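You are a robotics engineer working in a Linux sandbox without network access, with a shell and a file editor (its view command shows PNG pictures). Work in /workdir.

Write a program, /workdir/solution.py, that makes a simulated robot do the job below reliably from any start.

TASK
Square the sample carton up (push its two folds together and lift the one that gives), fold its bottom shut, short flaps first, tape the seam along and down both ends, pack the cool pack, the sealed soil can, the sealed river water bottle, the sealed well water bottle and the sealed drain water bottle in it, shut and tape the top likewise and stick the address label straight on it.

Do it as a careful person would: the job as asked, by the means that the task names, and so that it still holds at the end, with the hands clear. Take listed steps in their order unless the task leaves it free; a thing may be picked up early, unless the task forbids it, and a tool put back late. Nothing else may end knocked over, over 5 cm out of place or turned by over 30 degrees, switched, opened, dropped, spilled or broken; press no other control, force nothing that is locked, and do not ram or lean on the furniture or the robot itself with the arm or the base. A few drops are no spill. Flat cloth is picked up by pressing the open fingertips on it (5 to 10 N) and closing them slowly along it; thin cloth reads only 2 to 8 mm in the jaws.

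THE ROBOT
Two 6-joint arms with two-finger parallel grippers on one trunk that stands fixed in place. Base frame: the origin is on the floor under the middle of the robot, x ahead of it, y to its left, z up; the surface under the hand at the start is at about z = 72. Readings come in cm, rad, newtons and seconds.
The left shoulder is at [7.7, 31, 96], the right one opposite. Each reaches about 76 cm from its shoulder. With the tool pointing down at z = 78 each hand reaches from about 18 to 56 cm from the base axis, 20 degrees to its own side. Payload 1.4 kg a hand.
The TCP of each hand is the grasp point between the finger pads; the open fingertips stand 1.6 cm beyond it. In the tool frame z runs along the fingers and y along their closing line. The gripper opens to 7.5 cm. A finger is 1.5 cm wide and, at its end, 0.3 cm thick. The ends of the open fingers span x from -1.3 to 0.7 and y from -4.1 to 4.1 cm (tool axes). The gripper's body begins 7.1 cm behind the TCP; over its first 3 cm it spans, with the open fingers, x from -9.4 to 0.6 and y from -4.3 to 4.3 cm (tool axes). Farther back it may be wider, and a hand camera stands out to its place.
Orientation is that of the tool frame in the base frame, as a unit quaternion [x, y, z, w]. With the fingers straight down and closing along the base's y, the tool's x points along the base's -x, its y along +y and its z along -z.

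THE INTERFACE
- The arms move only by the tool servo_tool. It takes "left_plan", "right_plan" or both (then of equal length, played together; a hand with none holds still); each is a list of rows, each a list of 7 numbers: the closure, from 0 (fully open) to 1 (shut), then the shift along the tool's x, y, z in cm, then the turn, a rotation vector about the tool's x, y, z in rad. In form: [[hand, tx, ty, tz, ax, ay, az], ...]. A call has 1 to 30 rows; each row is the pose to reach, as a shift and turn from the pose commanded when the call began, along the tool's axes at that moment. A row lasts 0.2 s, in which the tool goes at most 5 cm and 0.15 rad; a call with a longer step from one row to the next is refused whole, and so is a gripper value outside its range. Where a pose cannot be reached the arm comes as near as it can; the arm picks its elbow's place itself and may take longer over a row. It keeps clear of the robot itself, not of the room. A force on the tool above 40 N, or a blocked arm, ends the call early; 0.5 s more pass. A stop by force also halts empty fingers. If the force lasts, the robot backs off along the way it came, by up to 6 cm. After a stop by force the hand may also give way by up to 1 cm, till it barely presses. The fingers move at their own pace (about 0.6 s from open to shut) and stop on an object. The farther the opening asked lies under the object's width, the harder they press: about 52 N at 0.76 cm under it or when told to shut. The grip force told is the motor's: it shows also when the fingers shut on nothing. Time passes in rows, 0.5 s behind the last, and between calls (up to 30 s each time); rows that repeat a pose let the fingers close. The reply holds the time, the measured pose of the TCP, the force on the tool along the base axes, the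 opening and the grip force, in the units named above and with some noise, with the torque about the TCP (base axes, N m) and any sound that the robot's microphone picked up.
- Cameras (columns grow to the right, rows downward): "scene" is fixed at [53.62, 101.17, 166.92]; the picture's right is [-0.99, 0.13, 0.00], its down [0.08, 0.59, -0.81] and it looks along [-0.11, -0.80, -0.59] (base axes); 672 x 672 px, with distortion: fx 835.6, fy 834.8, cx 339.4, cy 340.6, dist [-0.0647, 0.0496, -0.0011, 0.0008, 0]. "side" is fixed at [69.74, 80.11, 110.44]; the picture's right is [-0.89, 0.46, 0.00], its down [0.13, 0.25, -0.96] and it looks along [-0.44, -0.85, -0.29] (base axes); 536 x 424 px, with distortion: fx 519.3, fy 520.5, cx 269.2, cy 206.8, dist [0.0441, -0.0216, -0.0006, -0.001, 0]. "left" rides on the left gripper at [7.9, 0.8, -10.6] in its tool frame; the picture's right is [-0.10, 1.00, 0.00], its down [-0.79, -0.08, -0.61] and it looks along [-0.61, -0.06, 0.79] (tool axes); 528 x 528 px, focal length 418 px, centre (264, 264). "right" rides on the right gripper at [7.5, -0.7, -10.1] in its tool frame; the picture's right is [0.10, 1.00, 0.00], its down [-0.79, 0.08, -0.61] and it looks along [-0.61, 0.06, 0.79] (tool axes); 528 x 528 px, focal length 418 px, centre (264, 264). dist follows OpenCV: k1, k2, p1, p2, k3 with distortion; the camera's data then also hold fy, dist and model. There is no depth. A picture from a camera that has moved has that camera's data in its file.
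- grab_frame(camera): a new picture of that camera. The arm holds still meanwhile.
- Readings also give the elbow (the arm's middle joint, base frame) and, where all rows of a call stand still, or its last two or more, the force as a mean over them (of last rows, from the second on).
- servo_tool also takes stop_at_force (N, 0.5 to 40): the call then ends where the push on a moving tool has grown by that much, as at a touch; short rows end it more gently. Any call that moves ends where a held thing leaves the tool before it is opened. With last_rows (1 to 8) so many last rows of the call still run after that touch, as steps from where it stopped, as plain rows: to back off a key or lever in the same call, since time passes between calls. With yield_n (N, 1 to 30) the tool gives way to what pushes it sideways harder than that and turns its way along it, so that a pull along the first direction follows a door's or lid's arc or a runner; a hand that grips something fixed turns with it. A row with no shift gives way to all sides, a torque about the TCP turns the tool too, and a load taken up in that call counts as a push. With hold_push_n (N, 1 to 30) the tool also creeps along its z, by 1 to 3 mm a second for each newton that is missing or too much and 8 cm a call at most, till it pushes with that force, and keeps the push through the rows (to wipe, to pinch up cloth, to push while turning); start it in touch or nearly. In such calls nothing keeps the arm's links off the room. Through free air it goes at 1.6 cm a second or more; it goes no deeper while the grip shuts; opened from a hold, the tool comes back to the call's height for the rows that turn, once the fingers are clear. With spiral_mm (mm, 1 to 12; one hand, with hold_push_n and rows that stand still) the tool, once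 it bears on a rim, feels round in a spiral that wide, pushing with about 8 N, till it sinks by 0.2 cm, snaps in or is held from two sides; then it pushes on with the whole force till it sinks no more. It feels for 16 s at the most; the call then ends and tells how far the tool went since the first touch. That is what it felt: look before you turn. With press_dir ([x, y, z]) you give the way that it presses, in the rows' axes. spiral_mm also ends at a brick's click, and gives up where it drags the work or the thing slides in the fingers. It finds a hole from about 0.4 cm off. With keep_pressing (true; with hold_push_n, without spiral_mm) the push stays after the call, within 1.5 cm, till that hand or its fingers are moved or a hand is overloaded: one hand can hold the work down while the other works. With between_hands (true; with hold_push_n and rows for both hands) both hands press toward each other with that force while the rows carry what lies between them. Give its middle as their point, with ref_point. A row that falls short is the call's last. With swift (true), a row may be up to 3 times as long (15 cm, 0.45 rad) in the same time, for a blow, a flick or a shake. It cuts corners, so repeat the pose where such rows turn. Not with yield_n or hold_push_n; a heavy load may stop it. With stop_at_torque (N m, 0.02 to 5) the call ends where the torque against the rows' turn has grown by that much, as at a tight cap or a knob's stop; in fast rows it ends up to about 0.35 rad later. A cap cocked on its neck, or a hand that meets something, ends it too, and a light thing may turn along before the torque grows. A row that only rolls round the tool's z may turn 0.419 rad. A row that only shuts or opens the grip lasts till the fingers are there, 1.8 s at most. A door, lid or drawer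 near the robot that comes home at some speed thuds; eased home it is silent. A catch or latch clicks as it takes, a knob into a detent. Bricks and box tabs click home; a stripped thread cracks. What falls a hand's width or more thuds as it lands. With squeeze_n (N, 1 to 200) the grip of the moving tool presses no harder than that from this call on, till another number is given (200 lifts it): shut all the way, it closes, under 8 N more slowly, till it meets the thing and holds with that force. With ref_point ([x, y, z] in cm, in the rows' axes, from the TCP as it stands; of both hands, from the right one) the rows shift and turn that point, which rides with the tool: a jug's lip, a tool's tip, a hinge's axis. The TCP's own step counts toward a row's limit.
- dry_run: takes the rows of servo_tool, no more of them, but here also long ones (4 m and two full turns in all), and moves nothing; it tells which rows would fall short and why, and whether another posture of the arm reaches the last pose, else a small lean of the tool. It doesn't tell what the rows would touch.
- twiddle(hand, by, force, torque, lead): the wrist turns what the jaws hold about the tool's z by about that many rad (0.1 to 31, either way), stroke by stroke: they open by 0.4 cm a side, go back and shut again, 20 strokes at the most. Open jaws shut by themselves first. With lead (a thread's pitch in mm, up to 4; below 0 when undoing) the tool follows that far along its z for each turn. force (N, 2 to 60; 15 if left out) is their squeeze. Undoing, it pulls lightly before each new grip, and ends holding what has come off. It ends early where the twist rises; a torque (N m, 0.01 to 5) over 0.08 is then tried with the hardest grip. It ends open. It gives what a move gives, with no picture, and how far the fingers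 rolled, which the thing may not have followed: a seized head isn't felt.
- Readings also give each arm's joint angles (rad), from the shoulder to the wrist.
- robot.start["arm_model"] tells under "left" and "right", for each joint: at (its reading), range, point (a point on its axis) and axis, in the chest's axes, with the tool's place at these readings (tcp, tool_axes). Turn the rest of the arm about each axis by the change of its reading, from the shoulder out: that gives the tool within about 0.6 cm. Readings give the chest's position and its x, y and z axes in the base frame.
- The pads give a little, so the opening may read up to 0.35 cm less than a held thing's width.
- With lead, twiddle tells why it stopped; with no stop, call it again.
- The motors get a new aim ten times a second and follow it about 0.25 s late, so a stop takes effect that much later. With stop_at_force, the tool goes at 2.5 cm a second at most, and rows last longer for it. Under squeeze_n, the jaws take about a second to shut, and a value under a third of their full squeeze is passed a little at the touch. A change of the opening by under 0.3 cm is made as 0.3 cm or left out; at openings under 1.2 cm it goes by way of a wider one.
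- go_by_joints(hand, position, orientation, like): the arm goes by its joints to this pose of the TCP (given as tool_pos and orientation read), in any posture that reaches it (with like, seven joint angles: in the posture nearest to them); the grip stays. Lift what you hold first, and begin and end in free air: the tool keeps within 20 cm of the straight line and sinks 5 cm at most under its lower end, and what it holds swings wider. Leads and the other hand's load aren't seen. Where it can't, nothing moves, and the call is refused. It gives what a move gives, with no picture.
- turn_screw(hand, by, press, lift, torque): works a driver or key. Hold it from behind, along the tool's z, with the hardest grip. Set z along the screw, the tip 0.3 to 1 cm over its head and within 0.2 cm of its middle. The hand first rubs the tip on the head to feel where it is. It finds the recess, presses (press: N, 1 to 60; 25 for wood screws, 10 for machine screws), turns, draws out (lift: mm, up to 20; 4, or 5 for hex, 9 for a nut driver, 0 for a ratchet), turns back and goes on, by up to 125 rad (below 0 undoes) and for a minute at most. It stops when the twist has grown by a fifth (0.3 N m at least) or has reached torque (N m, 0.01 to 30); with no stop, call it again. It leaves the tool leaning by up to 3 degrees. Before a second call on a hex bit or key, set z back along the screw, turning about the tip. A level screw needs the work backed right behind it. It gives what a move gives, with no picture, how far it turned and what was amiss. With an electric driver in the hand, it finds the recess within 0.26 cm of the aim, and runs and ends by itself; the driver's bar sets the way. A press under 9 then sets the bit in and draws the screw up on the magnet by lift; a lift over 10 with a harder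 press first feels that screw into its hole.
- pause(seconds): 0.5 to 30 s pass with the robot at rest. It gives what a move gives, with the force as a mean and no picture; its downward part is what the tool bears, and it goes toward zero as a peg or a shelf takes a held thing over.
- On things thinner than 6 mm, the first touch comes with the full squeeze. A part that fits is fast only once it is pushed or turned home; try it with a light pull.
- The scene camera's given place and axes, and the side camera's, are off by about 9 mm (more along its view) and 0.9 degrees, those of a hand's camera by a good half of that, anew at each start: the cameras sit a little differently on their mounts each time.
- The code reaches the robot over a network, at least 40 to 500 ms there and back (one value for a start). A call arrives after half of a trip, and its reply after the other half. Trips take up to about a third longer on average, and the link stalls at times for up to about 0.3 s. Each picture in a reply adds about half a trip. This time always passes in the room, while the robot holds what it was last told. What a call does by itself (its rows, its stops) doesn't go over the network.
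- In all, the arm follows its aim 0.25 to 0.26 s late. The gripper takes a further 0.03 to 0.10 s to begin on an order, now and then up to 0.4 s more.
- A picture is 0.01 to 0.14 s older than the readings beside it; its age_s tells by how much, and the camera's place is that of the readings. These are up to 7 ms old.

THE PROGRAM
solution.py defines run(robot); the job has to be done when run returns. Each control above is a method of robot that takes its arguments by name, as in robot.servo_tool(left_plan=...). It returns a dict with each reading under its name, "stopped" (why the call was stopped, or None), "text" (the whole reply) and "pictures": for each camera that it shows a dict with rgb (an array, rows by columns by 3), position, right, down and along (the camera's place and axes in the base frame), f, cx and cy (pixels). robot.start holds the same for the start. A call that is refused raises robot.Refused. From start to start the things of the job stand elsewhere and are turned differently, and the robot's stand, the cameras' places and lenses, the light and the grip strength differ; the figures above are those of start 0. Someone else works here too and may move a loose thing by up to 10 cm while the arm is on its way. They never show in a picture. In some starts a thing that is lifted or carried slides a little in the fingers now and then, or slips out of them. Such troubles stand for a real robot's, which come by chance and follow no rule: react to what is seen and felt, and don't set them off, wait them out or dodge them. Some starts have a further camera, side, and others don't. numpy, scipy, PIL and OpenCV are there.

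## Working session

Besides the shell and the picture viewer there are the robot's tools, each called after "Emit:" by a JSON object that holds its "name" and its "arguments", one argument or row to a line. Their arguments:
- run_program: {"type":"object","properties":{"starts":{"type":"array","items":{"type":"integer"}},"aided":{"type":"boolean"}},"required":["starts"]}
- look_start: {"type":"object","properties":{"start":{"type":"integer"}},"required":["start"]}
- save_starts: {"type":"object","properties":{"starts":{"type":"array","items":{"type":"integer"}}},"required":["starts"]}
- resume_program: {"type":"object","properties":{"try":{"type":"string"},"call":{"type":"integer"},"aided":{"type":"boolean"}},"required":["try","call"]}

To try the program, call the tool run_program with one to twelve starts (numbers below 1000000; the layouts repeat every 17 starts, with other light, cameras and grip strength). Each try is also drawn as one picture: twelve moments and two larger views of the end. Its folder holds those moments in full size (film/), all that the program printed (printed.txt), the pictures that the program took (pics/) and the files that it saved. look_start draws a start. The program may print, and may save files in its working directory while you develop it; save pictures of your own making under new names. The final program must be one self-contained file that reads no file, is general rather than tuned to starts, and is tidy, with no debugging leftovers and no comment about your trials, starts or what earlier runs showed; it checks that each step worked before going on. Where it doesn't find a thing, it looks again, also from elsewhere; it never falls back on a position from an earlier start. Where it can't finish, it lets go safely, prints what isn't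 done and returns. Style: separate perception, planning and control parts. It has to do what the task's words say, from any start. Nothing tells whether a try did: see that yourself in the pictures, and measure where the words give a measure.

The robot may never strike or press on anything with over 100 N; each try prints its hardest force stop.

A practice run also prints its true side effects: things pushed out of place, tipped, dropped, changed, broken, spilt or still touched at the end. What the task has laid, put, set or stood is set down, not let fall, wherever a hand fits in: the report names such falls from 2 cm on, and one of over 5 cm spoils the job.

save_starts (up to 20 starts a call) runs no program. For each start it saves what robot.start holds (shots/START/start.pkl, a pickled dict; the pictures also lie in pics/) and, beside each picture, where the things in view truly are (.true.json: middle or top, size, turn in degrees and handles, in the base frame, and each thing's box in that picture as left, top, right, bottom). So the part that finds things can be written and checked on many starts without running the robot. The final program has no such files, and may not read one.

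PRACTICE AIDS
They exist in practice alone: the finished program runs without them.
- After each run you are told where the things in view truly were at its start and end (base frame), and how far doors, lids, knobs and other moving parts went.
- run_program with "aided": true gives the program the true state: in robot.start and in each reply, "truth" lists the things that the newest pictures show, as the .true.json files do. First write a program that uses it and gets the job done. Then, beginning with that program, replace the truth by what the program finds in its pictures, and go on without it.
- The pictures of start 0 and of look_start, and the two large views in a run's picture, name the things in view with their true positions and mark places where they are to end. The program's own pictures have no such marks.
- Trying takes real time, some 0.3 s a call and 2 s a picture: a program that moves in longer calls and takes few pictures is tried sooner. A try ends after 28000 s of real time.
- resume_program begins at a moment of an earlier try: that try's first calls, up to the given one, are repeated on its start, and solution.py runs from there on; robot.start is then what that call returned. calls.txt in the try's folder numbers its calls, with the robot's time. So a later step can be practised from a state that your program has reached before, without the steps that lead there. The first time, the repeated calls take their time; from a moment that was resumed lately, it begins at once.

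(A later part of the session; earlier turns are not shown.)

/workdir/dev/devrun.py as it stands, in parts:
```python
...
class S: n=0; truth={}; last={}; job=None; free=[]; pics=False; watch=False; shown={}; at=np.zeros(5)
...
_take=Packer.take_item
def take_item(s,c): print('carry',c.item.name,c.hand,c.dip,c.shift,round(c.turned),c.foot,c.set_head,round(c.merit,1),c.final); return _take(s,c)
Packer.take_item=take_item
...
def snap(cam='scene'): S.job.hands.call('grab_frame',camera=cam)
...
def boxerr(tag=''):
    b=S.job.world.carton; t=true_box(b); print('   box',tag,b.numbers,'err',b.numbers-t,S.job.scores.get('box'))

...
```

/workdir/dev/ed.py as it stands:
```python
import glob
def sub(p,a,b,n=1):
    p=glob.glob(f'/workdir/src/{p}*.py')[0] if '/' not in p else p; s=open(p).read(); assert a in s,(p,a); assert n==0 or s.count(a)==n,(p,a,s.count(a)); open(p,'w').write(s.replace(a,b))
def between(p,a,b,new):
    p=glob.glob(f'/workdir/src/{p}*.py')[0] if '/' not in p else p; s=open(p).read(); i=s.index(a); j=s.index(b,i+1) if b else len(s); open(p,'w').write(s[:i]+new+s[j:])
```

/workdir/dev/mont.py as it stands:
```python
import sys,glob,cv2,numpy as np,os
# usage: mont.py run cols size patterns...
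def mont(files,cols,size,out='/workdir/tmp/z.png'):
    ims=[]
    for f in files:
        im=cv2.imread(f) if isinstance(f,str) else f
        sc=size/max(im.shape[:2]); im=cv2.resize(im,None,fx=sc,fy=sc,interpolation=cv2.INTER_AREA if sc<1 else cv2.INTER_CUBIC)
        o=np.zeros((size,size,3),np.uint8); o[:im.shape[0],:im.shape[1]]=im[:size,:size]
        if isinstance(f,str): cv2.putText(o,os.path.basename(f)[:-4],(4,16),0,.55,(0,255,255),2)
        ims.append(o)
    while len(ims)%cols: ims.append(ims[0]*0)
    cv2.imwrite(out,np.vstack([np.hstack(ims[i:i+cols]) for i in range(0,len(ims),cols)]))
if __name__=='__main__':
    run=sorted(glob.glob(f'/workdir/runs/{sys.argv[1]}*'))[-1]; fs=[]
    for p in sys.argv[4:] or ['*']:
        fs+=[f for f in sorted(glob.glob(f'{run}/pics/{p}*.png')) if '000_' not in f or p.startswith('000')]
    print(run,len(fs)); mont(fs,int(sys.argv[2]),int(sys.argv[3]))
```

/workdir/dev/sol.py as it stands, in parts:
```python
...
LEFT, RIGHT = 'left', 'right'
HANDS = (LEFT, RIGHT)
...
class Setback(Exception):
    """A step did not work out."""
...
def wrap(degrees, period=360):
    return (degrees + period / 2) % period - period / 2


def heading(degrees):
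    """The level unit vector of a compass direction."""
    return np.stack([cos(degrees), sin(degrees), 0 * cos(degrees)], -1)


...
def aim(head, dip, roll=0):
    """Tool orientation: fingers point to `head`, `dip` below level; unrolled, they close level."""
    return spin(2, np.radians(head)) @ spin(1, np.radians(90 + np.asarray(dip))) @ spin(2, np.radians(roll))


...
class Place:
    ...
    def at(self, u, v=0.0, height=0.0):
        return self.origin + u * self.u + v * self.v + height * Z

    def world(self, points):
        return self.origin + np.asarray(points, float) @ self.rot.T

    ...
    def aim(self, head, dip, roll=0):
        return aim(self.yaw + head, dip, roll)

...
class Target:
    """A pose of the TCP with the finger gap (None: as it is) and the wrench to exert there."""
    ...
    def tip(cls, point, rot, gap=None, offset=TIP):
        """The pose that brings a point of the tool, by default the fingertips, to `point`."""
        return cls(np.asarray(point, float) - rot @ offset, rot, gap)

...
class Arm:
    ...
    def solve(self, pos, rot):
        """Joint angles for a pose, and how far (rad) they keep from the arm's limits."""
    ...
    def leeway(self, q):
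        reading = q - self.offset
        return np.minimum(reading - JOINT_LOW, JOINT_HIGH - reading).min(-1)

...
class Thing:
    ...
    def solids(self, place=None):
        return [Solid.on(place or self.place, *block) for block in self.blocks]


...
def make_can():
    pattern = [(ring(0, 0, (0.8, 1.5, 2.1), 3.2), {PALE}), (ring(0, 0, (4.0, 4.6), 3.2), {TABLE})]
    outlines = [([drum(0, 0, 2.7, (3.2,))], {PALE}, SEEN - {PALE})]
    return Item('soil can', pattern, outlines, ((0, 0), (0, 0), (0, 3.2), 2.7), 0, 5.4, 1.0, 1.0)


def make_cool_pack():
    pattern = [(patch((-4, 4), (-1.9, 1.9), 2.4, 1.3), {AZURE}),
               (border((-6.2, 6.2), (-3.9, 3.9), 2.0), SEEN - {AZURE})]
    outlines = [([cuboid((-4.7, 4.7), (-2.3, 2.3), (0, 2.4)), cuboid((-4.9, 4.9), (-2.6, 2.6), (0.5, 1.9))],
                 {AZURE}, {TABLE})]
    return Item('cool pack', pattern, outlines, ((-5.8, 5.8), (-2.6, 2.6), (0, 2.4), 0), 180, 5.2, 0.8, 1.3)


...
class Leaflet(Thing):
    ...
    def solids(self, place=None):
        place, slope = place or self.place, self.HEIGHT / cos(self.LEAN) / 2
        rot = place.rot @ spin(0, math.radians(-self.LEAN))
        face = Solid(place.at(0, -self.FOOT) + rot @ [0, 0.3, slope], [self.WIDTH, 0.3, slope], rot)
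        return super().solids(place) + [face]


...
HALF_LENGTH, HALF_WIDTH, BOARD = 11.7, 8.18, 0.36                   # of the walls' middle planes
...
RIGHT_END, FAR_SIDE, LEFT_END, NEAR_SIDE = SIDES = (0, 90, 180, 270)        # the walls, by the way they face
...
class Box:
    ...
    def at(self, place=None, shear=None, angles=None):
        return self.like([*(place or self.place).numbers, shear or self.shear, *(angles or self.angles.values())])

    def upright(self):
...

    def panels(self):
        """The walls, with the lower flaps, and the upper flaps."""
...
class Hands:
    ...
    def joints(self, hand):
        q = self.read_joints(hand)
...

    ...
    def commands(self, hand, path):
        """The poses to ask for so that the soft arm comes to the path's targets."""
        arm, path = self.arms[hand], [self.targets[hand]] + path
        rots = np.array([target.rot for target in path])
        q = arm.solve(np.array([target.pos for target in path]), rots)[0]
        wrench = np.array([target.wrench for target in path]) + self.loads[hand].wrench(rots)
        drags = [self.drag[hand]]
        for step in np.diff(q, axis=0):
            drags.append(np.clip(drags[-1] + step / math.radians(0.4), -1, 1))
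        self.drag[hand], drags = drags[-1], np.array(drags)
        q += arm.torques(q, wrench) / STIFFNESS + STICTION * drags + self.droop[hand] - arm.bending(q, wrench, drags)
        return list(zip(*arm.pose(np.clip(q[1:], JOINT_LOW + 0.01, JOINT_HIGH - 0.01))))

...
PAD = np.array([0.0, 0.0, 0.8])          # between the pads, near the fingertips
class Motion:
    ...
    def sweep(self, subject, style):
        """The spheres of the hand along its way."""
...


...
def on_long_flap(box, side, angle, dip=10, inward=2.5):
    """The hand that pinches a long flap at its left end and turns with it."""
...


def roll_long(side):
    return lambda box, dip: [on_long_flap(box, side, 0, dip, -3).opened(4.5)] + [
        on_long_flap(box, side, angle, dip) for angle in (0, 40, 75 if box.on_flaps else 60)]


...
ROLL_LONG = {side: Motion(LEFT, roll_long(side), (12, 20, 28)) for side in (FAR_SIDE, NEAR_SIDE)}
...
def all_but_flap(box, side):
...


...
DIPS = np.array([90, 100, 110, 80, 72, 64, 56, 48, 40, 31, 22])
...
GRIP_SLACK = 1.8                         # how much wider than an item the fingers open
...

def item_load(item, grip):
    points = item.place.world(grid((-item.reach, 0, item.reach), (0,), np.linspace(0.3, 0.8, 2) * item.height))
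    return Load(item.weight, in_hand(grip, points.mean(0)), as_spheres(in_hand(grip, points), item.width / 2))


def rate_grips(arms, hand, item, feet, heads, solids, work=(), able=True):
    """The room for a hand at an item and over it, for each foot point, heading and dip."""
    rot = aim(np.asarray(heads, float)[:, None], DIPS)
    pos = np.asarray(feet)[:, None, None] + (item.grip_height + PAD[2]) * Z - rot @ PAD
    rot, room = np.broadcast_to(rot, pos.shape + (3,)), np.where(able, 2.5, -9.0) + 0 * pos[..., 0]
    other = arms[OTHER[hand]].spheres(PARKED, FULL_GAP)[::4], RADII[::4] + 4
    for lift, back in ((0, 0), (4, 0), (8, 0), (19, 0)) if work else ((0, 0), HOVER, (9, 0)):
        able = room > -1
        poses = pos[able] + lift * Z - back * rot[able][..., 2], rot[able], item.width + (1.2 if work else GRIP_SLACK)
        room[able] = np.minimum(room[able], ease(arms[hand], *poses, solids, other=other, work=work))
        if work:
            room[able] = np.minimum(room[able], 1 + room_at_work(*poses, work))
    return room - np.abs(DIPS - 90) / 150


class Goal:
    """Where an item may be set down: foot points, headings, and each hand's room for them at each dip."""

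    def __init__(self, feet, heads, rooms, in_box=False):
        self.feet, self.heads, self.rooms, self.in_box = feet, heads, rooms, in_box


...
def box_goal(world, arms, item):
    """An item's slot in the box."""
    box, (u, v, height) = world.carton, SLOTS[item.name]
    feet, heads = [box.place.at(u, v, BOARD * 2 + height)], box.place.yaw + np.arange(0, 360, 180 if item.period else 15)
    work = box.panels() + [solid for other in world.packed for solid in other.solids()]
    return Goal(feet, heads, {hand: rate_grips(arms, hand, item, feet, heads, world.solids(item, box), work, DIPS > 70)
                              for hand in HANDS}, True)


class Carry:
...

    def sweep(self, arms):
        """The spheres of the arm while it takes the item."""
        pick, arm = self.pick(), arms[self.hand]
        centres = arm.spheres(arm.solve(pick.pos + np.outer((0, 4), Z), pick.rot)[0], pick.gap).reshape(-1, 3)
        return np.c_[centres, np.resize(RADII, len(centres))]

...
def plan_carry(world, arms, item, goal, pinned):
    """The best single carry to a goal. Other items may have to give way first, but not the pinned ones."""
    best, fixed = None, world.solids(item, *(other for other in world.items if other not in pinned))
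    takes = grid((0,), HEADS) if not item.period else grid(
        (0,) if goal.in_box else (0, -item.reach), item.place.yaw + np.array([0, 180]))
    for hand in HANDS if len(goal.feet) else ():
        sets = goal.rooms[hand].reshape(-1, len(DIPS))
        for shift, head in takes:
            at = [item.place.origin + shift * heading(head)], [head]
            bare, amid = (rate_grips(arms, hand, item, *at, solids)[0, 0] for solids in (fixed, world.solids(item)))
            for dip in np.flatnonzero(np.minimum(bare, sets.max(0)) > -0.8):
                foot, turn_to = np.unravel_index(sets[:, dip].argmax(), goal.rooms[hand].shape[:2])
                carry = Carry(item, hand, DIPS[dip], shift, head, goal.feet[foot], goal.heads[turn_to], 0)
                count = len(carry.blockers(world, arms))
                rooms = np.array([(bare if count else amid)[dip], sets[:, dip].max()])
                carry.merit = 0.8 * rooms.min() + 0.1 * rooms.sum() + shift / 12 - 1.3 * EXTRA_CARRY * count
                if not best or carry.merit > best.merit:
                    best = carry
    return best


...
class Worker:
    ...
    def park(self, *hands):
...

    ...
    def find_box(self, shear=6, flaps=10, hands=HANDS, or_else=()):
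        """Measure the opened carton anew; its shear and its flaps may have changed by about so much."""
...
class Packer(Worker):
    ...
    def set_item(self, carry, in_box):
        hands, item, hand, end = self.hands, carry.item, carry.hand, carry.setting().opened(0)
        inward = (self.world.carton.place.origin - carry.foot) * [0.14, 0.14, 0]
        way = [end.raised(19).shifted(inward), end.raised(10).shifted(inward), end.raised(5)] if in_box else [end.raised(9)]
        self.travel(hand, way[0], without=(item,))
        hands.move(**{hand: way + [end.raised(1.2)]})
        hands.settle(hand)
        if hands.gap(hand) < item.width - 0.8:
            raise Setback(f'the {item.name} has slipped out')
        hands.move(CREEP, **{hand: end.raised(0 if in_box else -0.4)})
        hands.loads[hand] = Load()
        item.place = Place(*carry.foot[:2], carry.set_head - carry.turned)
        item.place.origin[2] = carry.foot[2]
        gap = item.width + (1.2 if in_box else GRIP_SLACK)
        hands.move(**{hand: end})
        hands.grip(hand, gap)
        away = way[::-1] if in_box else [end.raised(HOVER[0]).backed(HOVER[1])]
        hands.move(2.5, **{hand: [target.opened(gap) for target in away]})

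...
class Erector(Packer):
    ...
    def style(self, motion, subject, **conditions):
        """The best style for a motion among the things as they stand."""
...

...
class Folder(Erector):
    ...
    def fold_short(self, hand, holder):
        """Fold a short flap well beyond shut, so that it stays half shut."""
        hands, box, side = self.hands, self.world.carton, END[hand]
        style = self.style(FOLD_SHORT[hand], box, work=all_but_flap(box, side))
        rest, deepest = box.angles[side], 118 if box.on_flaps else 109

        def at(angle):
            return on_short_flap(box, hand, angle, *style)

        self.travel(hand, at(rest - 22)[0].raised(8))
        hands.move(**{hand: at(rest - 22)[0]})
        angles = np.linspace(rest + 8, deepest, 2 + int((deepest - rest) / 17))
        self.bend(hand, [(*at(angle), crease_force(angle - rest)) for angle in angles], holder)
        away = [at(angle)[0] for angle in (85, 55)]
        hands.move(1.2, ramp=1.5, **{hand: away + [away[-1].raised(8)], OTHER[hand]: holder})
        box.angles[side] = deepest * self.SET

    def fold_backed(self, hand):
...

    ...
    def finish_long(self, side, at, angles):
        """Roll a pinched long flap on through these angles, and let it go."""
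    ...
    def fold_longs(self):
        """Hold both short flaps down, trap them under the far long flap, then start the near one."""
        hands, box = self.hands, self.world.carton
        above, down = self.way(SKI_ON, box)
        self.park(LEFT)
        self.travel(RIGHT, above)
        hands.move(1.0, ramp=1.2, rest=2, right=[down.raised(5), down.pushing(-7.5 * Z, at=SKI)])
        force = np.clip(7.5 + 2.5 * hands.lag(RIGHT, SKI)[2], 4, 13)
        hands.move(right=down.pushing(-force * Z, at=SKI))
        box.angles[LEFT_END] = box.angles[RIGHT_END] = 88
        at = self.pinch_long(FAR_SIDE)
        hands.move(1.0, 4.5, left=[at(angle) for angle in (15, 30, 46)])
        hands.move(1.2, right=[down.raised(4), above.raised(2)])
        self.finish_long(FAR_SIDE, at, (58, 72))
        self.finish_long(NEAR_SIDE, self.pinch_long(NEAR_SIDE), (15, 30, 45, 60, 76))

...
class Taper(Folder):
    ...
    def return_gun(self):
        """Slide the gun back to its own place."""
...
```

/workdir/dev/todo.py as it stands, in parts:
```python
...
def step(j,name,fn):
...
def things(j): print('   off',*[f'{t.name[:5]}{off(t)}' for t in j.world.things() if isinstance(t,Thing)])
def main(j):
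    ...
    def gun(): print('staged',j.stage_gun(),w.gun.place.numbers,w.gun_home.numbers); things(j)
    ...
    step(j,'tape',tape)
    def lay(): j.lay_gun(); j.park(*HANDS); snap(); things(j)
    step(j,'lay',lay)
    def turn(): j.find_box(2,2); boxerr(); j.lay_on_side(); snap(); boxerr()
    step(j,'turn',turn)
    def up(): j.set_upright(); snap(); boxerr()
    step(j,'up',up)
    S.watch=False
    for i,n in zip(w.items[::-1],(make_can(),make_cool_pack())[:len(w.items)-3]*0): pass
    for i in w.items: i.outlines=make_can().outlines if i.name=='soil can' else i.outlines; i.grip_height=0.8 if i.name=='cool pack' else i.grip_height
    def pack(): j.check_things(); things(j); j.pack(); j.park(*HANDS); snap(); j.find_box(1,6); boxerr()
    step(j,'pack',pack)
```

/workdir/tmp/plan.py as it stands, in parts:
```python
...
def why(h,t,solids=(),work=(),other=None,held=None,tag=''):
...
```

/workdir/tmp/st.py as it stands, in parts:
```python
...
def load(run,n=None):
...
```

Emit:
{"name": "resume_program", "arguments": {
  "try": "097_start0",
  "call": 327,
  "aided": true
}}

```text
start 0: the program ran to its end; ended at 1022 s after 76 calls; force stops 0; side effects: none; picture: runs/100_start0/film.png
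truly, at the start (base frame, cm): sample carton middle [33.1, -17.5, 72.2], turned -135.0 degrees; cool pack middle [42.3, 8.6, 73.2], turned 6.0 degrees; sample carton inside top [29.9, -14.4, 80.3], turned -135.0 degrees; sealed soil can middle [56.1, 17.0, 73.6], turned 168.0 degrees; sealed river water bottle middle [47.8, 19.6, 75.8], turned -160.0 degrees; sealed well water bottle middle [51.8, 4.6, 75.8], turned -162.0 degrees; sealed drain water bottle middle [63.6, 8.0, 75.8], turned 31.0 degrees; address label middle [61.7, -6.6, 79.5], turned -135.0 degrees; sample carton left top flap middle [41.8, -21.2, 72.8], turned to 0.0 degrees (shut 90.0, open 0.0); sample carton front top flap middle [39.5, -24.0, 72.2], turned to 0.0 degrees (shut 90.0, open 0.0); sample carton left wall middle [35.6, -15.1, 72.8], turned to 2.0 degrees (shut 90.0, open 0.0); sample carton back top flap middle [28.2, -35.3, 73.1], turned to 0.0 degrees (shut 90.0, open 0.0); sample carton left bottom flap middle [29.4, -8.9, 72.8], turned to 0.0 degrees (shut 90.0, open 0.0); sample carton back wall middle [21.8, -28.8, 73.1], turned to 178.0 degrees (shut 90.0, open 0.0); sample carton front bottom flap middle [26.6, -11.1, 72.2], turned to 0.0 degrees (shut 90.0, open 0.0); sample carton back bottom flap middle [15.3, -22.4, 73.1], turned to 0.0 degrees (shut 90.0, open 0.0)
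truly, at the end (base frame, cm): sample carton middle [48.7, -8.4, 77.2], turned -59.0 degrees; cool pack middle [41.5, -12.4, 73.9], turned 121.0 degrees; sealed soil can middle [39.0, 13.6, 74.6], turned -3.0 degrees; sealed river water bottle middle [47.8, 19.6, 75.8], turned -160.0 degrees; sealed well water bottle middle [48.0, 13.6, 75.8], turned -166.0 degrees; sealed drain water bottle middle [63.6, 8.0, 75.8], turned 31.0 degrees; address label middle [61.7, -6.6, 79.5], turned -135.0 degrees; sample carton left top flap middle [35.7, -2.6, 86.0], turned to -0.1 degrees (shut 90.0, open 0.0); sample carton left wall middle [35.7, -2.6, 77.2], turned to 89.6 degrees (shut 90.0, open 0.0); sample carton left bottom flap middle [37.8, -6.1, 72.5], turned to 89.8 degrees (shut 90.0, open 0.0); sample carton back top flap middle [34.7, -16.9, 86.4], turned to 0.3 degrees (shut 90.0, open 0.0); sample carton front top flap middle [48.7, -8.4, 86.4], turned to -0.7 degrees (shut 90.0, open 0.0); sample carton back wall middle [34.7, -16.9, 77.2], turned to 90.4 degrees (shut 90.0, open 0.0); sample carton right bottom flap middle [45.6, -19.2, 72.5], turned to 89.8 degrees (shut 90.0, open 0.0); sample carton right top flap middle [47.7, -22.7, 86.0], turned to -0.3 degrees (shut 90.0, open 0.0); sample carton right wall middle [47.7, -22.7, 77.2], turned to 89.6 degrees (shut 90.0, open 0.0)
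truly, parts that move: sample carton left top flap turns from 90 (shut) to 0 (open) degrees: 0 at the start, -1 to 0 on the way, -0.1 at the end; sample carton front top flap turns from 90 (shut) to 0 (open) degrees: 0 at the start, -0.9 to 1.5 on the way, -0.7 at the end; sample carton left wall turns from 90 (shut) to 0 (open) degrees: 2 at the start, 2 to 89.6 on the way, 89.6 at the end; sample carton back top flap turns from 90 (shut) to 0 (open) degrees: 0 at the start, 0 to 0.3 on the way, 0.3 at the end; sample carton left bottom flap turns from 90 (shut) to 0 (open) degrees: 0 at the start, 0 to 89.8 on the way, 89.8 at the end; sample carton back wall turns from 90 (shut) to 0 (open) degrees: 178 at the start, 90.4 to 178 on the way, 90.4 at the end; sample carton front bottom flap turns from 90 (shut) to 0 (open) degrees: 0 at the start, 0 to 90.1 on the way, 90.1 at the end; sample carton back bottom flap turns from 90 (shut) to 0 (open) degrees: 0 at the start, 0 to 90.1 on the way, 90 at the end
ABORT   File "/workdir/dev/sol.py", line 2361, in regain
    self.find(item, turns=90)
    ~~~~~~~~~^^^^^^^^^^^^^^^^
  File "/workdir/dev/sol.py", line 2265, in find
    raise Setback(f'the {thing.name} is not to be seen')
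sol.Setback: the soil can is not to be seen
```

```bash
cd /workdir; dev/lq 100_start0 50 180; grep Trying runs/100_start0/log.txt
```

```text
resume (np.float64(0.07229107828771802), '/workdir/runs/097_start0/state/327.pkl', 327)
MOVED well water bottle 1.0 [-8.2  5.5 -0. ]
#330 look_at:2176 L 45,16,88 e-0.4,0.1,-1.0 a2 g7.5 
   off leafl[-1.  -0.2 -1. ] addre[-0.7 -0.4 -0.4] tape [-2.2  0.1  0.6] cool [-0.6 -0.3 -1. ] soil [-0.4 -0.5  0. ] river[-0.3 -0.4  0. ] well [-0.3 -0.6  0. ] drain[-0.6 -0.5  0.
carry cool pack right 56 0.0 0 [ 28. -28.  72.] 80 0.6 False
#343 set_item:2341 R 28,-28,72 e0.3,0.8,1.4 a3 g5.1 
#344 set_item:2346 R 28,-28,73 e0.3,0.8,1.0 a3 g5.1 
carry cool pack right 90 0.0 180 [ 41.  -13.1  72.7] -59.682324214340845 0.6 True
#352 take_item:2329 R 28,-26,82 e0.6,0.1,0.3 a1 g0.0 STOP stopped in row 7 (right hand): the held thing left the tool; the commanded pose is now the heard: thud
Trying again: stopped in row 7 (right hand): the held thing left the tool; the commanded pose is now the measured one
carry cool pack right 90 0.0 180 [ 41.  -13.1  72.7] -59.682324214340845 0.6 True
#367 set_item:2341 R 41,-13,74 e1.0,0.7,0.8 a2 g5.2 
#368 set_item:2346 R 41,-13,74 e1.1,0.8,0.8 a3 g5.2  the right forearm leant on something, up to 4 N
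#369 set_item:2347 R 41,-13,74 e1.2,0.8,0.8 a3 g6.4  the right forearm leant on something, up to 4 N
carry soil can left 64 0.0 0 [36.  8. 72.] 300 1.6 False
#372 take_item:2317 L 54,16,82 e-0.8,-0.2,-1.3 a2 g7.2 
#378 set_item:2336 L 36,8,82 e-0.5,-0.1,-1.0 a2 g5.2 
carry soil can right 90 0.0 -140 [ 41.  -13.1  75.1] 120.31767578565916 1.6 True
#389 take_item:2323 R 36,9,73 e1.7,-3.1,2.2 a52 g7.2 
#390 take_item:2324 R 36,9,73 e1.6,-3.0,2.1 a52 g7.2 
#391 take_item:2325 R 36,9,73 e1.7,-3.7,-0.8 a52 g0.0 
Trying again: the soil can is not in the fingers
#392 regain:2359 R 36,9,73 e2.3,-1.1,-0.4 a51 g7.1 
#393 regain:2360 R 36,9,82 e0.2,-4.3,-2.3 a52 g7.2 
#399 look_at:2176 L 41,17,91 e-0.0,-0.1,-1.2 a1 g7.5 
ABORT   File "/workdir/dev/sol.py", line 2361, in regain
    self.find(item, turns=90)
    ~~~~~~~~~^^^^^^^^^^^^^^^^
  File "/workdir/dev/sol.py", line 2265, in find
    raise Setback(f'the {thing.name} is not to be seen')
sol.Setback: the soil can is not to be seen

== checkpoint 403 end t=1020
Trying again: stopped in row 7 (right hand): the held thing left the tool; the commanded pose is now the measured one
Trying again: the soil can is not in the fingers
```

```bash
cd /workdir/dev; python3 - <<'EOF'
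from ed import *
between('h_',"SLOTS = ","def item_load",'''UPRIGHT = np.eye(3)
# In the box: u, v, height, and a lean toward the robot that keeps the wrist off the far flap.
SLOTS = {'cool pack': (0, 0.8, 0.2, 8), 'soil can': (0, 0.4, 2.5, 3), 'river water bottle': (-9.2, 0, 0, 0),
         'well water bottle': (9.2, 0, 0, 0), 'drain water bottle': (0, -5.5, 0, 0)}


def at_item(item, foot, head, dip, lean=UPRIGHT):
    """The open hand at an item, over this point of its foot."""
    return Target.tip(foot + (item.grip_height + PAD[2]) * lean[:, 2], lean @ aim(head, dip), item.width + GRIP_SLACK, PAD)


''')
sub('h_',"solids, work=(), able=True):","solids, work=(), able=True, lean=UPRIGHT):")
sub('h_',"""    rot = aim(np.asarray(heads, float)[:, None], DIPS)
    pos = np.asarray(feet)[:, None, None] + (item.grip_height + PAD[2]) * Z - rot @ PAD""","""    rot = lean @ aim(np.asarray(heads, float)[:, None], DIPS)
    pos = np.asarray(feet)[:, None, None] + (item.grip_height + PAD[2]) * lean[:, 2] - rot @ PAD""")
sub('h_',"""rooms, in_box=False):
        self.feet, self.heads, self.rooms, self.in_box = feet, heads, rooms, in_box""","""rooms, in_box=False, lean=UPRIGHT):
        self.feet, self.heads, self.rooms, self.in_box, self.lean = feet, heads, rooms, in_box, lean""")
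between('h_',"    box, (u, v, height) = world.carton","    def sweep(self, arms):",'''    box, (u, v, height, lean) = world.carton, SLOTS[item.name]
    feet, heads = [box.place.at(u, v, BOARD * 2 + height)], box.place.yaw + np.arange(0, 360, 180 if item.period else 15)
    work, lean = box.panels() + [solid for other in world.packed for solid in other.solids()], turn(box.place.u, lean)
    rooms = {hand: rate_grips(arms, hand, item, feet, heads, world.solids(item, box), work, DIPS > 70, lean) for hand in HANDS}
    return Goal(feet, heads, rooms, True, lean)


class Carry:
    """How a hand takes an item and sets it down: at the same dip, so that the item stays upright."""

    def __init__(self, item, hand, dip, shift, pick_head, foot, set_head, lean):
        self.item, self.hand, self.dip, self.shift = item, hand, dip, shift
        self.pick_head, self.pick_yaw, self.foot, self.set_head, self.lean = pick_head, item.place.yaw, foot, set_head, lean
        self.merit, self.final = 0.0, True

    def pick(self):
        item = self.item
        head = self.pick_head + (wrap(item.place.yaw - self.pick_yaw, item.period) if item.period else 0)
        return at_item(item, item.place.origin + self.shift * heading(head), head, self.dip)

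    def setting(self):
        return at_item(self.item, self.foot + self.shift * heading(self.set_head), self.set_head, self.dip, self.lean)

''')
sub('h_',"goal.feet[foot], goal.heads[turn_to], 0)","goal.feet[foot], goal.heads[turn_to], goal.lean)")
sub('k_',"carry.set_head - carry.turned)","carry.set_head)")
sub('./devrun.py',"round(c.turned)","round(c.pick_head)")
sub('c_',"""        q = arm.solve(np.array([target.pos for target in path]), rots)[0]
""","""        q, leeway = arm.solve(np.array([target.pos for target in path]), rots)
        if leeway.min() < min(leeway[0], 0) - 0.15:
            raise Setback('a way is out of reach')
""")
sub('./todo.py',"    for i,n in zip(w.items[::-1],(make_can(),make_cool_pack())[:len(w.items)-3]*0): pass\n","")
EOF
./build
```

```text
(no output)
```

Emit:
{"name": "resume_program", "arguments": {
  "try": "097_start0",
  "call": 327,
  "aided": true
}}

```text
start 0: the program ran to its end; ended at 1230 s after 151 calls; force stops 0; side effects: none; picture: runs/101_start0/film.png
truly, at the start (base frame, cm): sample carton middle [33.1, -17.5, 72.2], turned -135.0 degrees; cool pack middle [42.3, 8.6, 73.2], turned 6.0 degrees; sample carton inside top [29.9, -14.4, 80.3], turned -135.0 degrees; sealed soil can middle [56.1, 17.0, 73.6], turned 168.0 degrees; sealed river water bottle middle [47.8, 19.6, 75.8], turned -160.0 degrees; sealed well water bottle middle [51.8, 4.6, 75.8], turned -162.0 degrees; sealed drain water bottle middle [63.6, 8.0, 75.8], turned 31.0 degrees; address label middle [61.7, -6.6, 79.5], turned -135.0 degrees; sample carton left top flap middle [41.8, -21.2, 72.8], turned to 0.0 degrees (shut 90.0, open 0.0); sample carton front top flap middle [39.5, -24.0, 72.2], turned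 to 0.0 degrees (shut 90.0, open 0.0); sample carton left wall middle [35.6, -15.1, 72.8], turned to 2.0 degrees (shut 90.0, open 0.0); sample carton back top flap middle [28.2, -35.3, 73.1], turned to 0.0 degrees (shut 90.0, open 0.0); sample carton left bottom flap middle [29.4, -8.9, 72.8], turned to 0.0 degrees (shut 90.0, open 0.0); sample carton back wall middle [21.8, -28.8, 73.1], turned to 178.0 degrees (shut 90.0, open 0.0); sample carton front bottom flap middle [26.6, -11.1, 72.2], turned to 0.0 degrees (shut 90.0, open 0.0); sample carton back bottom flap middle [15.3, -22.4, 73.1], turned to 0.0 degrees (shut 90.0, open 0.0)
truly, at the end (base frame, cm): sample carton middle [48.6, -8.3, 77.2], turned -59.0 degrees; cool pack middle [41.6, -12.1, 73.9], turned 122.0 degrees; sealed soil can middle [41.9, -13.4, 76.7], turned 68.0 degrees; sealed river water bottle middle [36.8, -5.5, 76.5], turned -60.0 degrees; sealed well water bottle middle [46.0, -21.0, 76.5], turned 174.0 degrees; sealed drain water bottle middle [37.0, -16.1, 76.1], turned -180.0 degrees; address label middle [61.7, -6.6, 79.5], turned -135.0 degrees; sample carton back top flap middle [34.6, -16.8, 86.4], turned to 0.1 degrees (shut 90.0, open 0.0); sample carton right top flap middle [47.7, -22.6, 86.0], turned to -0.3 degrees (shut 90.0, open 0.0); sample carton back wall middle [34.6, -16.8, 77.2], turned to 90.4 degrees (shut 90.0, open 0.0); sample carton left top flap middle [35.6, -2.5, 86.0], turned to -1.0 degrees (shut 90.0, open 0.0); sample carton front top flap middle [48.5, -8.4, 86.4], turned to 1.5 degrees (shut 90.0, open 0.0); sample carton right wall middle [47.6, -22.6, 77.2], turned to 89.6 degrees (shut 90.0, open 0.0); sample carton left wall middle [35.6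, -2.6, 77.2], turned to 89.6 degrees (shut 90.0, open 0.0); sample carton right bottom flap middle [45.5, -19.1, 72.5], turned to 89.8 degrees (shut 90.0, open 0.0)
truly, parts that move: sample carton left top flap turns from 90 (shut) to 0 (open) degrees: 0 at the start, -1 to 0 on the way, -1 at the end; sample carton front top flap turns from 90 (shut) to 0 (open) degrees: 0 at the start, 0 to 1.5 on the way, 1.5 at the end; sample carton left wall turns from 90 (shut) to 0 (open) degrees: 2 at the start, 2 to 89.6 on the way, 89.6 at the end; sample carton back top flap turns from 90 (shut) to 0 (open) degrees: 0 at the start, 0 to 0.3 on the way, 0.1 at the end; sample carton left bottom flap turns from 90 (shut) to 0 (open) degrees: 0 at the start, 0 to 89.8 on the way, 89.8 at the end; sample carton back wall turns from 90 (shut) to 0 (open) degrees: 178 at the start, 90.4 to 178 on the way, 90.4 at the end; sample carton front bottom flap turns from 90 (shut) to 0 (open) degrees: 0 at the start, 0 to 90.1 on the way, 90.1 at the end; sample carton back bottom flap turns from 90 (shut) to 0 (open) degrees: 0 at the start, 0 to 90.1 on the way, 90 at the end
```

```bash
cd /workdir; dev/lq 101_start0 50 180
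```

```text
resume (np.float64(0.07229107828771802), '/workdir/runs/097_start0/state/327.pkl', 327)
MOVED well water bottle 1.0 [-8.2  5.5 -0. ]
#330 look_at:2181 L 45,16,88 e-0.4,0.0,-1.0 a1 g7.5 
   off leafl[-1.  -0.2 -1. ] addre[-0.7 -0.4 -0.4] tape [-2.2  0.1  0.6] cool [-0.6 -0.3 -1. ] soil [-0.4 -0.5  0. ] river[-0.3 -0.4  0. ] well [-0.3 -0.6  0. ] drain[-0.6 -0.5  0.
carry cool pack right 56 0.0 40 [ 28. -28.  72.] 80 1.4 False
#336 take_item:2328 R 63,-35,73 e0.7,0.4,1.1 a1 g7.0 
#343 set_item:2346 R 28,-28,72 e0.4,0.6,1.1 a2 g5.1 
carry cool pack right 90 0.0 260 [ 41.7 -12.7  72.9] -59.682324214340845 1.4 True
carry soil can left 64 0.0 0 [36.  8. 72.] 300 1.7 False
#360 take_item:2322 L 54,16,82 e-0.6,-0.1,-1.2 a2 g7.2 
#361 take_item:2322 L 54,16,82 e-0.3,0.3,-1.1 a1 g7.2 
#366 set_item:2341 L 36,8,82 e-0.7,0.2,-1.1 a2 g5.2 
carry soil can right 90 0.0 160 [ 41.4 -12.9  75.2] 120.31767578565916 1.7 True
carry river water bottle left 90 0.0 60 [34.  8. 72.] 20 2.4 False
#387 take_item:2322 L 47,19,87 e-0.4,0.1,-1.1 a2 g4.8 
#393 set_item:2341 L 34,8,87 e-0.5,0.1,-1.1 a2 g2.9 
carry river water bottle right 110 0.0 160 [36.4 -5.2 72.7] -59.682324214340845 2.4 True
carry well water bottle left 90 0.0 20 [32.  6. 72.] 40 2.5 False
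#421 take_item:2334 L 48,13,87 e-0.2,-0.0,-1.1 a1 g2.9 
carry well water bottle right 100 0.0 160 [ 45.7 -21.   72.7] 120.31767578565916 2.4 True
carry drain water bottle left 48 0.0 0 [38.  8. 72.] 280 1.9 False
#445 take_item:2322 L 60,8,86 e-0.5,0.1,-1.0 a1 g4.8 
#451 take_item:2334 L 64,7,87 e-0.0,-0.1,-1.0 a1 g2.9 
#452 set_item:2341 L 38,8,87 e-0.4,0.2,-1.1 a2 g2.9 
carry drain water bottle right 90 0.0 160 [ 36.3 -15.9  72.7] 30.317675785659155 1.9 True
   box  [ 41.1 -13.2 -60.1  91.5   1.8   6.2   1.    3.1] err [-0.5 -0.7 -1.1  1.2  2.1  4.7  2.   3. ] (np.float64(1.026936026936027), 2)
== checkpoint 478 pack t=1230
== checkpoint 478 end t=1230
```

```bash
cd /workdir/dev; python3 - <<'EOF'
from ed import *
sub('m_',"118 if box.on_flaps else 109","118 if box.on_flaps else 103")
sub('./todo.py',"""    step(j,'pack',pack)""","""    step(j,'pack',pack)
    S.watch=True
    def shorts2():
        for h in HANDS: j.fold_backed(h); snap(); j.find_box(1,10); boxerr()
    step(j,'shorts2',shorts2)
    step(j,'longs2',longs)
    step(j,'shut2',shut)""")
EOF
./build
```

```text
(no output)
```

Emit:
{"name": "resume_program", "arguments": {
  "try": "101_start0",
  "call": 478,
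  "aided": true
}}

```text
start 0: the program ran to its end; ended at 1345 s after 50 calls; force stops 0; side effects: pk carton front top is still touched; pk carton back top is still touched; picture: runs/102_start0/film.png
truly, at the start (base frame, cm): sample carton middle [33.1, -17.5, 72.2], turned -135.0 degrees; cool pack middle [42.3, 8.6, 73.2], turned 6.0 degrees; sample carton inside top [29.9, -14.4, 80.3], turned -135.0 degrees; sealed soil can middle [56.1, 17.0, 73.6], turned 168.0 degrees; sealed river water bottle middle [47.8, 19.6, 75.8], turned -160.0 degrees; sealed well water bottle middle [51.8, 4.6, 75.8], turned -162.0 degrees; sealed drain water bottle middle [63.6, 8.0, 75.8], turned 31.0 degrees; address label middle [61.7, -6.6, 79.5], turned -135.0 degrees; sample carton left top flap middle [41.8, -21.2, 72.8], turned to 0.0 degrees (shut 90.0, open 0.0); sample carton front top flap middle [39.5, -24.0, 72.2], turned to 0.0 degrees (shut 90.0, open 0.0); sample carton left wall middle [35.6, -15.1, 72.8], turned to 2.0 degrees (shut 90.0, open 0.0); sample carton back top flap middle [28.2, -35.3, 73.1], turned to 0.0 degrees (shut 90.0, open 0.0); sample carton left bottom flap middle [29.4, -8.9, 72.8], turned to 0.0 degrees (shut 90.0, open 0.0); sample carton back wall middle [21.8, -28.8, 73.1], turned to 178.0 degrees (shut 90.0, open 0.0); sample carton front bottom flap middle [26.6, -11.1, 72.2], turned to 0.0 degrees (shut 90.0, open 0.0); sample carton back bottom flap middle [15.3, -22.4, 73.1], turned to 0.0 degrees (shut 90.0, open 0.0)
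truly, at the end (base frame, cm): sample carton middle [47.8, -7.6, 77.3], turned -59.0 degrees; cool pack middle [40.8, -11.4, 73.9], turned 122.0 degrees; sealed soil can middle [41.1, -12.8, 76.7], turned 68.0 degrees; sealed river water bottle middle [36.0, -4.8, 76.5], turned -60.0 degrees; sealed well water bottle middle [45.2, -20.3, 76.5], turned 174.0 degrees; sealed drain water bottle middle [36.2, -15.4, 76.1], turned 178.0 degrees; address label middle [61.7, -6.6, 79.5], turned -135.0 degrees; sample carton left top flap middle [36.9, -5.4, 82.0], turned to 88.4 degrees (shut 90.0, open 0.0); sample carton left wall middle [34.8, -1.9, 77.2], turned to 89.5 degrees (shut 90.0, open 0.0); sample carton front top flap middle [44.7, -9.5, 84.0], turned to 65.7 degrees (shut 90.0, open 0.0); sample carton back top flap middle [33.4, -16.5, 86.3], turned to -7.1 degrees (shut 90.0, open 0.0); sample carton left bottom flap middle [36.9, -5.4, 72.5], turned to 89.7 degrees (shut 90.0, open 0.0); sample carton back wall middle [33.9, -16.2, 77.2], turned to 90.5 degrees (shut 90.0, open 0.0); sample carton back bottom flap middle [37.4, -14.1, 72.2], turned to 90.0 degrees (shut 90.0, open 0.0); sample carton right top flap middle [44.8, -18.4, 82.1], turned to 88.1 degrees (shut 90.0, open 0.0); label feeder middle [63.6, -8.4, 75.7], turned -135.0 degrees
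truly, parts that move: sample carton left top flap turns from 90 (shut) to 0 (open) degrees: 0 at the start, -1 to 107.1 on the way, 88.4 at the end; sample carton front top flap turns from 90 (shut) to 0 (open) degrees: 0 at the start, 0 to 65.7 on the way, 65.7 at the end; sample carton left wall turns from 90 (shut) to 0 (open) degrees: 2 at the start, 2 to 89.6 on the way, 89.5 at the end; sample carton back top flap turns from 90 (shut) to 0 (open) degrees: 0 at the start, -7.1 to 0.3 on the way, -7.1 at the end; sample carton left bottom flap turns from 90 (shut) to 0 (open) degrees: 0 at the start, 0 to 89.8 on the way, 89.7 at the end; sample carton back wall turns from 90 (shut) to 0 (open) degrees: 178 at the start, 90.4 to 178 on the way, 90.5 at the end; sample carton front bottom flap turns from 90 (shut) to 0 (open) degrees: 0 at the start, 0 to 90.1 on the way, 90 at the end; sample carton back bottom flap turns from 90 (shut) to 0 (open) degrees: 0 at the start, 0 to 90.1 on the way, 90 at the end
ABORT   File "/workdir/dev/devrun.py", line 21, in send
    try: _send(s,rows,opt)
         ~~~~~^^^^^^^^^^^^
  File "/workdir/dev/sol.py", line 802, in send
    raise Stopped(trouble)
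sol.Stopped: left hand out of reach, approached as far as the arm can
```

```bash
cd /workdir; dev/lq 102_start0 90 150
```

```text
resume (np.float64(0.21453204888780344), '/workdir/runs/101_start0/state/478.pkl', 478)
   T [48.6, -8.3, 77.2] yaw -59 tilt 90 | Bb=90 Bw=90 Lb=90 Rb=90 Rw=90
   T [48.6, -8.3, 77.2] yaw -59 tilt 90 | Lw=90
#484 bend:2546 L 35,-3,88 e-0.2,0.4,-0.8 a2 g0.0 F1,-1,-0 | R 47,-24,80 e0.2,0.5,-0.2 a1 g0.0 F-1,1,0 
   T [48.6, -8.3, 77.2] yaw -59 tilt 90 | Lt=8
#485 bend:2546 L 36,-5,88 e-0.5,0.3,-0.5 a2 g0.0 F2,-3,-1 | R 47,-24,80 e0.2,0.5,-0.2 a1 g0.0 F-1,2,0 
   T [48.6, -8.3, 77.2] yaw -59 tilt 90 | Lt=21
#486 bend:2546 L 37,-6,87 e-0.3,0.1,-0.7 a1 g0.0 F2,-4,-3 | R 47,-24,80 e0.1,0.5,-0.2 a1 g0.0 F-2,3,0 
   T [48.6, -8.3, 77.2] yaw -59 tilt 90 | Lt=39
#487 bend:2546 L 37,-7,86 e-0.3,0.2,-0.8 a1 g0.0 F2,-3,-4 | R 47,-24,80 e0.2,0.5,-0.2 a1 g0.0 F-1,2,0 
   T [48.6, -8.3, 77.2] yaw -59 tilt 90 | Lt=53
#488 bend:2546 L 38,-8,85 e-0.4,0.3,-0.6 a1 g0.0 F1,-2,-4 | R 47,-24,80 e0.1,0.4,-0.2 a1 g0.0 F-1,1,0 
   T [48.6, -8.3, 77.2] yaw -59 tilt 90 | Lt=64
#489 bend:2546 L 38,-8,84 e-0.5,0.4,-0.6 a2 g0.0 F0,-1,-4 | R 47,-24,80 e0.1,0.4,-0.1 a1 g0.0 F-0,1,0 
   T [48.6, -8.3, 77.2] yaw -59 tilt 90 | Lt=82
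#490 bend:2546 L 38,-8,82 e-0.7,0.6,-0.7 a2 g0.0 F0,-0,-4 | R 47,-24,80 e0.2,0.4,-0.1 a1 g0.0 F-0,0,0 
   T [48.6, -8.3, 77.2] yaw -59 tilt 90 | Lt=99
#491 bend:2546 L 38,-8,81 e-0.7,0.6,0.1 a2 g0.0 F-0,1,-3 | R 47,-24,80 e0.2,0.3,-0.2 a1 g0.0 F0,-0,0 
   T [48.6, -8.3, 77.2] yaw -59 tilt 90 | Lt=107
#492 fold_short:2580 L 38,-7,94 e0.2,-0.0,-1.0 a1 g0.0 | R 47,-24,80 e0.1,0.4,-0.2 a1 g0.0 
   T [48.6, -8.3, 77.2] yaw -59 tilt 90 | Lt=57
   box  [ 40.9 -12.9 -58.8  89.4   4.6   7.2  53.6   5.6] err [-0.7 -0.3  0.2 -0.8  4.9  5.7 -3.2  5.5] (np.float64(0.9566563467492261), 2)
#498 back_up:2562 L 33,1,82 e-0.9,0.3,-1.0 a3 g0.0 
   T [48.6, -8.3, 77.2] yaw -59 tilt 90 | Fb=90
#503 bend:2546 R 47,-22,88 e0.3,-0.4,-0.5 a1 g0.0 F-1,1,-0 | L 35,-2,80 e0.2,-0.3,0.1 a1 g0.0 F1,-1,0 
   T [48.5, -8.3, 77.2] yaw -59 tilt 90 | Rt=11
#504 bend:2546 R 46,-21,88 e0.4,-0.4,-0.5 a0 g0.0 F-2,3,-2 | L 35,-2,80 e0.3,-0.3,0.0 a1 g0.0 F1,-2,0 
   T [48.5, -8.3, 77.2] yaw -59 tilt 90 | Rt=25
#505 bend:2546 R 45,-20,87 e0.2,-0.2,-0.5 a1 g0.0 F-2,3,-3 | L 35,-2,80 e0.2,-0.3,0.0 a1 g0.0 F2,-3,0 
   T [48.5, -8.3, 77.2] yaw -59 tilt 90 | Rt=42
#506 bend:2546 R 44,-19,86 e0.2,-0.3,-0.4 a1 g0.0 F-1,2,-4 | L 35,-2,80 e0.2,-0.3,-0.0 a1 g0.0 F1,-2,0 
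   T [48.5, -8.3, 77.2] yaw -59 tilt 90 | Rt=56
#507 bend:2546 R 44,-18,84 e0.3,-0.4,-0.2 a1 g0.0 F-1,1,-5 | L 35,-2,80 e0.2,-0.3,-0.1 a1 g0.0 F1,-1,0 
   T [48.5, -8.3, 77.2] yaw -59 tilt 90 | Rt=68
#508 bend:2546 R 44,-18,83 e0.3,-0.4,-0.2 a1 g0.0 F-0,0,-5 | L 35,-2,80 e0.2,-0.3,-0.2 a0 g0.0 F0,-0,0 
   T [48.5, -8.3, 77.2] yaw -59 tilt 90 | Rt=88
#509 bend:2546 R 44,-18,81 e0.2,-0.3,-0.2 a1 g0.0 F1,-1,-5 | L 35,-2,80 e0.1,-0.2,-0.3 a0 g0.0 F-0,1,0 
   T [48.5, -8.3, 77.2] yaw -59 tilt 90 | Rt=105
#510 fold_short:2580 R 44,-19,94 e0.2,0.1,-0.3 a1 g0.0 | L 35,-2,80 e0.2,-0.2,-0.3 a0 g0.0 
   T [48.5, -8.3, 77.2] yaw -59 tilt 90 | Rt=55
   box  [ 40.9 -12.9 -60.7  91.   54.3   2.8  54.7   2.5] err [-0.6 -0.4 -1.7  1.1 -0.9  1.4 -2.   2.4] (np.float64(0.9736842105263158), 2)
== checkpoint 515 shorts2 t=1306
#519 fold_longs:2630 R 36,-9,82 e0.5,-0.6,-0.8 a2 g0.0 F0,0,-8 
   T [48.5, -8.3, 77.2] yaw -60 tilt 90 | Lt=100 Rt=87
#520 fold_longs:2632 R 36,-9,82 e0.5,-0.6,-0.9 a2 g0.0 F0,0,-6 
#521 pinch_long:2604 L 41,4,88 e-0.4,0.0,-1.0 a3 g4.5 
   T [48.5, -8.3, 77.2] yaw -60 tilt 90 | Ft=4
#525 fold_longs:2635 L 40,-3,86 e-0.1,0.3,-0.1 a1 g0.3 F0,0,-4 
   T [48.2, -7.8, 77.2] yaw -59 tilt 90 | Ft=46
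   T [48.1, -7.8, 77.2] yaw -59 tilt 90 | Lt=87
#527 finish_long:2618 L 39,-4,84 e-0.2,0.6,0.5 a7 g0.3 F0,0,-4 STOP left hand out of reach, approached as far as the arm can left hand out of reach, a
   T [47.8, -7.6, 77.3] yaw -59 tilt 90 | Bt=-7 Ft=66
ABORT   File "/workdir/dev/devrun.py", line 21, in send
    try: _send(s,rows,opt)
         ~~~~~^^^^^^^^^^^^
  File "/workdir/dev/sol.py", line 802, in send
    raise Stopped(trouble)
sol.Stopped: left hand out of reach, approached as far as the arm can

== checkpoint 528 end t=1344
```

```bash
cd /workdir; grep "^#527" runs/102_start0/log.txt | cut -c100-700; rm -f tmp/z.png; python3 dev/mont.py 102_start0 1 672 $(ls runs/102_start0/pics | grep png | tail -1 | cut -c1-5); cd tmp; cat > k3.py <<'EOF'
from st import *
j,T=load('102_start0'); w=j.world; box=w.carton; arm=j.arms[LEFT]
print(np.degrees(j.hands.joints(LEFT)), j.hands.reading['left_joint angles'])
for side in (FAR_SIDE,NEAR_SIDE):
  print(j.style(ROLL_LONG[side],box))
  for dip in (12,20,28):
    for a in (46,60,72):
        why(LEFT,on_long_flap(box,side,a,dip),w.solids(box),all_but_flap(box.at(angles={0:88,90:40,180:88,270:0}),side),tag=(side,dip,a))
EOF
python3 k3.py
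```

```text
hed as far as the arm can left hand out of reach, approached as far as the arm can: row 7 (row 7: the arm would meet the robot's body; s
/workdir/runs/102_start0 1
[ 59.6  40.2 142.2 -80.1 115.2 -62.4] [1.044, 0.71, 0.0, 2.468, -1.386, 2.042, -1.112]
(28,)
    (90, 12, 46) {'ik': 1.8} [ 46.  35. 147. -83.  84. -47.]
    (90, 12, 60) {'ik': -1.9, 'trunk': 1.2, 'all': 1.2} [ 50.  43. 146. -94.  90. -61.]
    (90, 12, 72) {'ik': -5.0, 'trunk': -1.3, 'work4@[-0.6 -0.9 -2.9]': 1.7, 'all': -1.3} [  52.   52.  144. -102.   93.  -72.]
    (90, 20, 46) {} [ 50.  29. 145. -70.  94. -47.]
    (90, 20, 60) {'ik': 1.5, 'trunk': 2.2, 'all': 2.2} [ 54.  39. 145. -84. 101. -60.]
    (90, 20, 72) {'ik': -2.6, 'trunk': -1.3, 'work4@[-0.6 -0.9 -2.9]': 1.7, 'all': -1.3} [ 57.  49. 143. -95. 105. -71.]
    (90, 28, 46) {} [ 53.  25. 141. -57. 102. -45.]
    (90, 28, 60) {} [ 58.  35. 142. -72. 111. -58.]
    (90, 28, 72) {'ik': 0.3, 'trunk': -0.7, 'work5@[-7.8 -3.  -7.6]': 1.1, 'all': -0.7} [ 60.  46. 140. -87. 116. -70.]
(12,)
    (270, 12, 46) {} [ 39.  35. 144. -79.  60.  42.]
    (270, 12, 60) {'ik': 0.4} [ 36.  44. 141. -87.  55.  56.]
    (270, 12, 72) {'ik': -2.2, 'work5@[-0.6  0.9 -2.9]': 1.7} [ 34.  52. 137. -94.  52.  69.]
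    (270, 20, 46) {} [ 37.  30. 139. -62.  53.  37.]
    (270, 20, 60) {} [ 34.  40. 136. -73.  46.  52.]
    (270, 20, 72) {'ik': 1.7, 'work3@[-0.6  0.9 -2.9]': 1.3} [ 32.  49. 133. -83.  42.  66.]
    (270, 28, 46) {} [ 36.  28. 133. -44.  48.  31.]
    (270, 28, 60) {} [ 32.  38. 130. -56.  39.  46.]
    (270, 28, 72) {'work2@[-7.8  3.  -7.6]': 1.0} [ 30.  48. 127. -70.  34.  61.]
```

View /workdir/tmp/z.png

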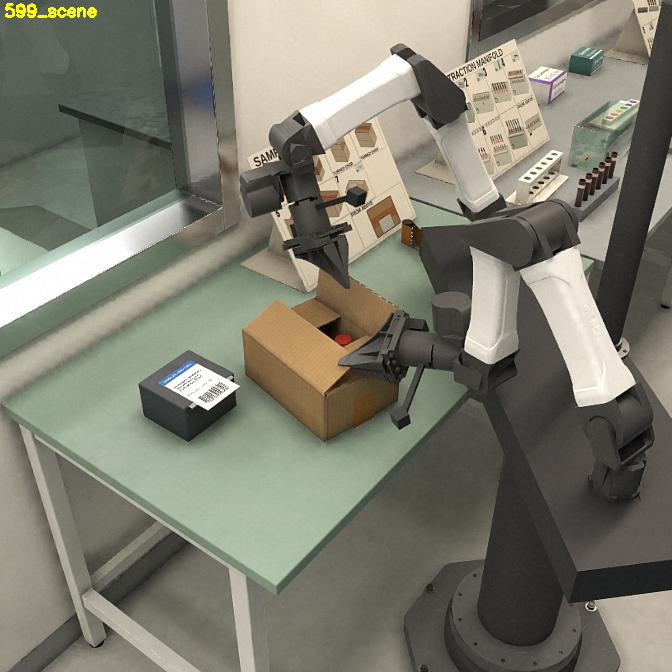

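```bash
cd /workdir/dev; python3 - <<'EOF'
from ed import *
sub('f_',"def roll_long(side):",'''def long_fold(box):
    """How far the long flaps are rolled; on the lower box the wrist comes to the robot's body sooner."""
    return 74 if box.on_flaps else 60


def roll_long(side):''')
sub('f_',"(0, 40, 75 if box.on_flaps else 60)","(0, 40, long_fold(box))")
sub('m_',"self.finish_long(FAR_SIDE, at, (58, 72))","self.finish_long(FAR_SIDE, at, (54, long_fold(box)))")
sub('m_',"(15, 30, 45, 60, 76))","(15, 30, 45, long_fold(box)))")
sub('./todo.py',"""    step(j,'shut2',shut)""","""    step(j,'shut2',shut)
    S.watch=False
    step(j,'take2',take)
    step(j,'tape2',tape)
    step(j,'lay2',lay)
    def back(): j.return_gun(); j.park(*HANDS); snap(); things(j); print(w.gun.place.numbers,w.gun_home.numbers)
    step(j,'back',back)""")
EOF
./build
```

```text
(no output)
```

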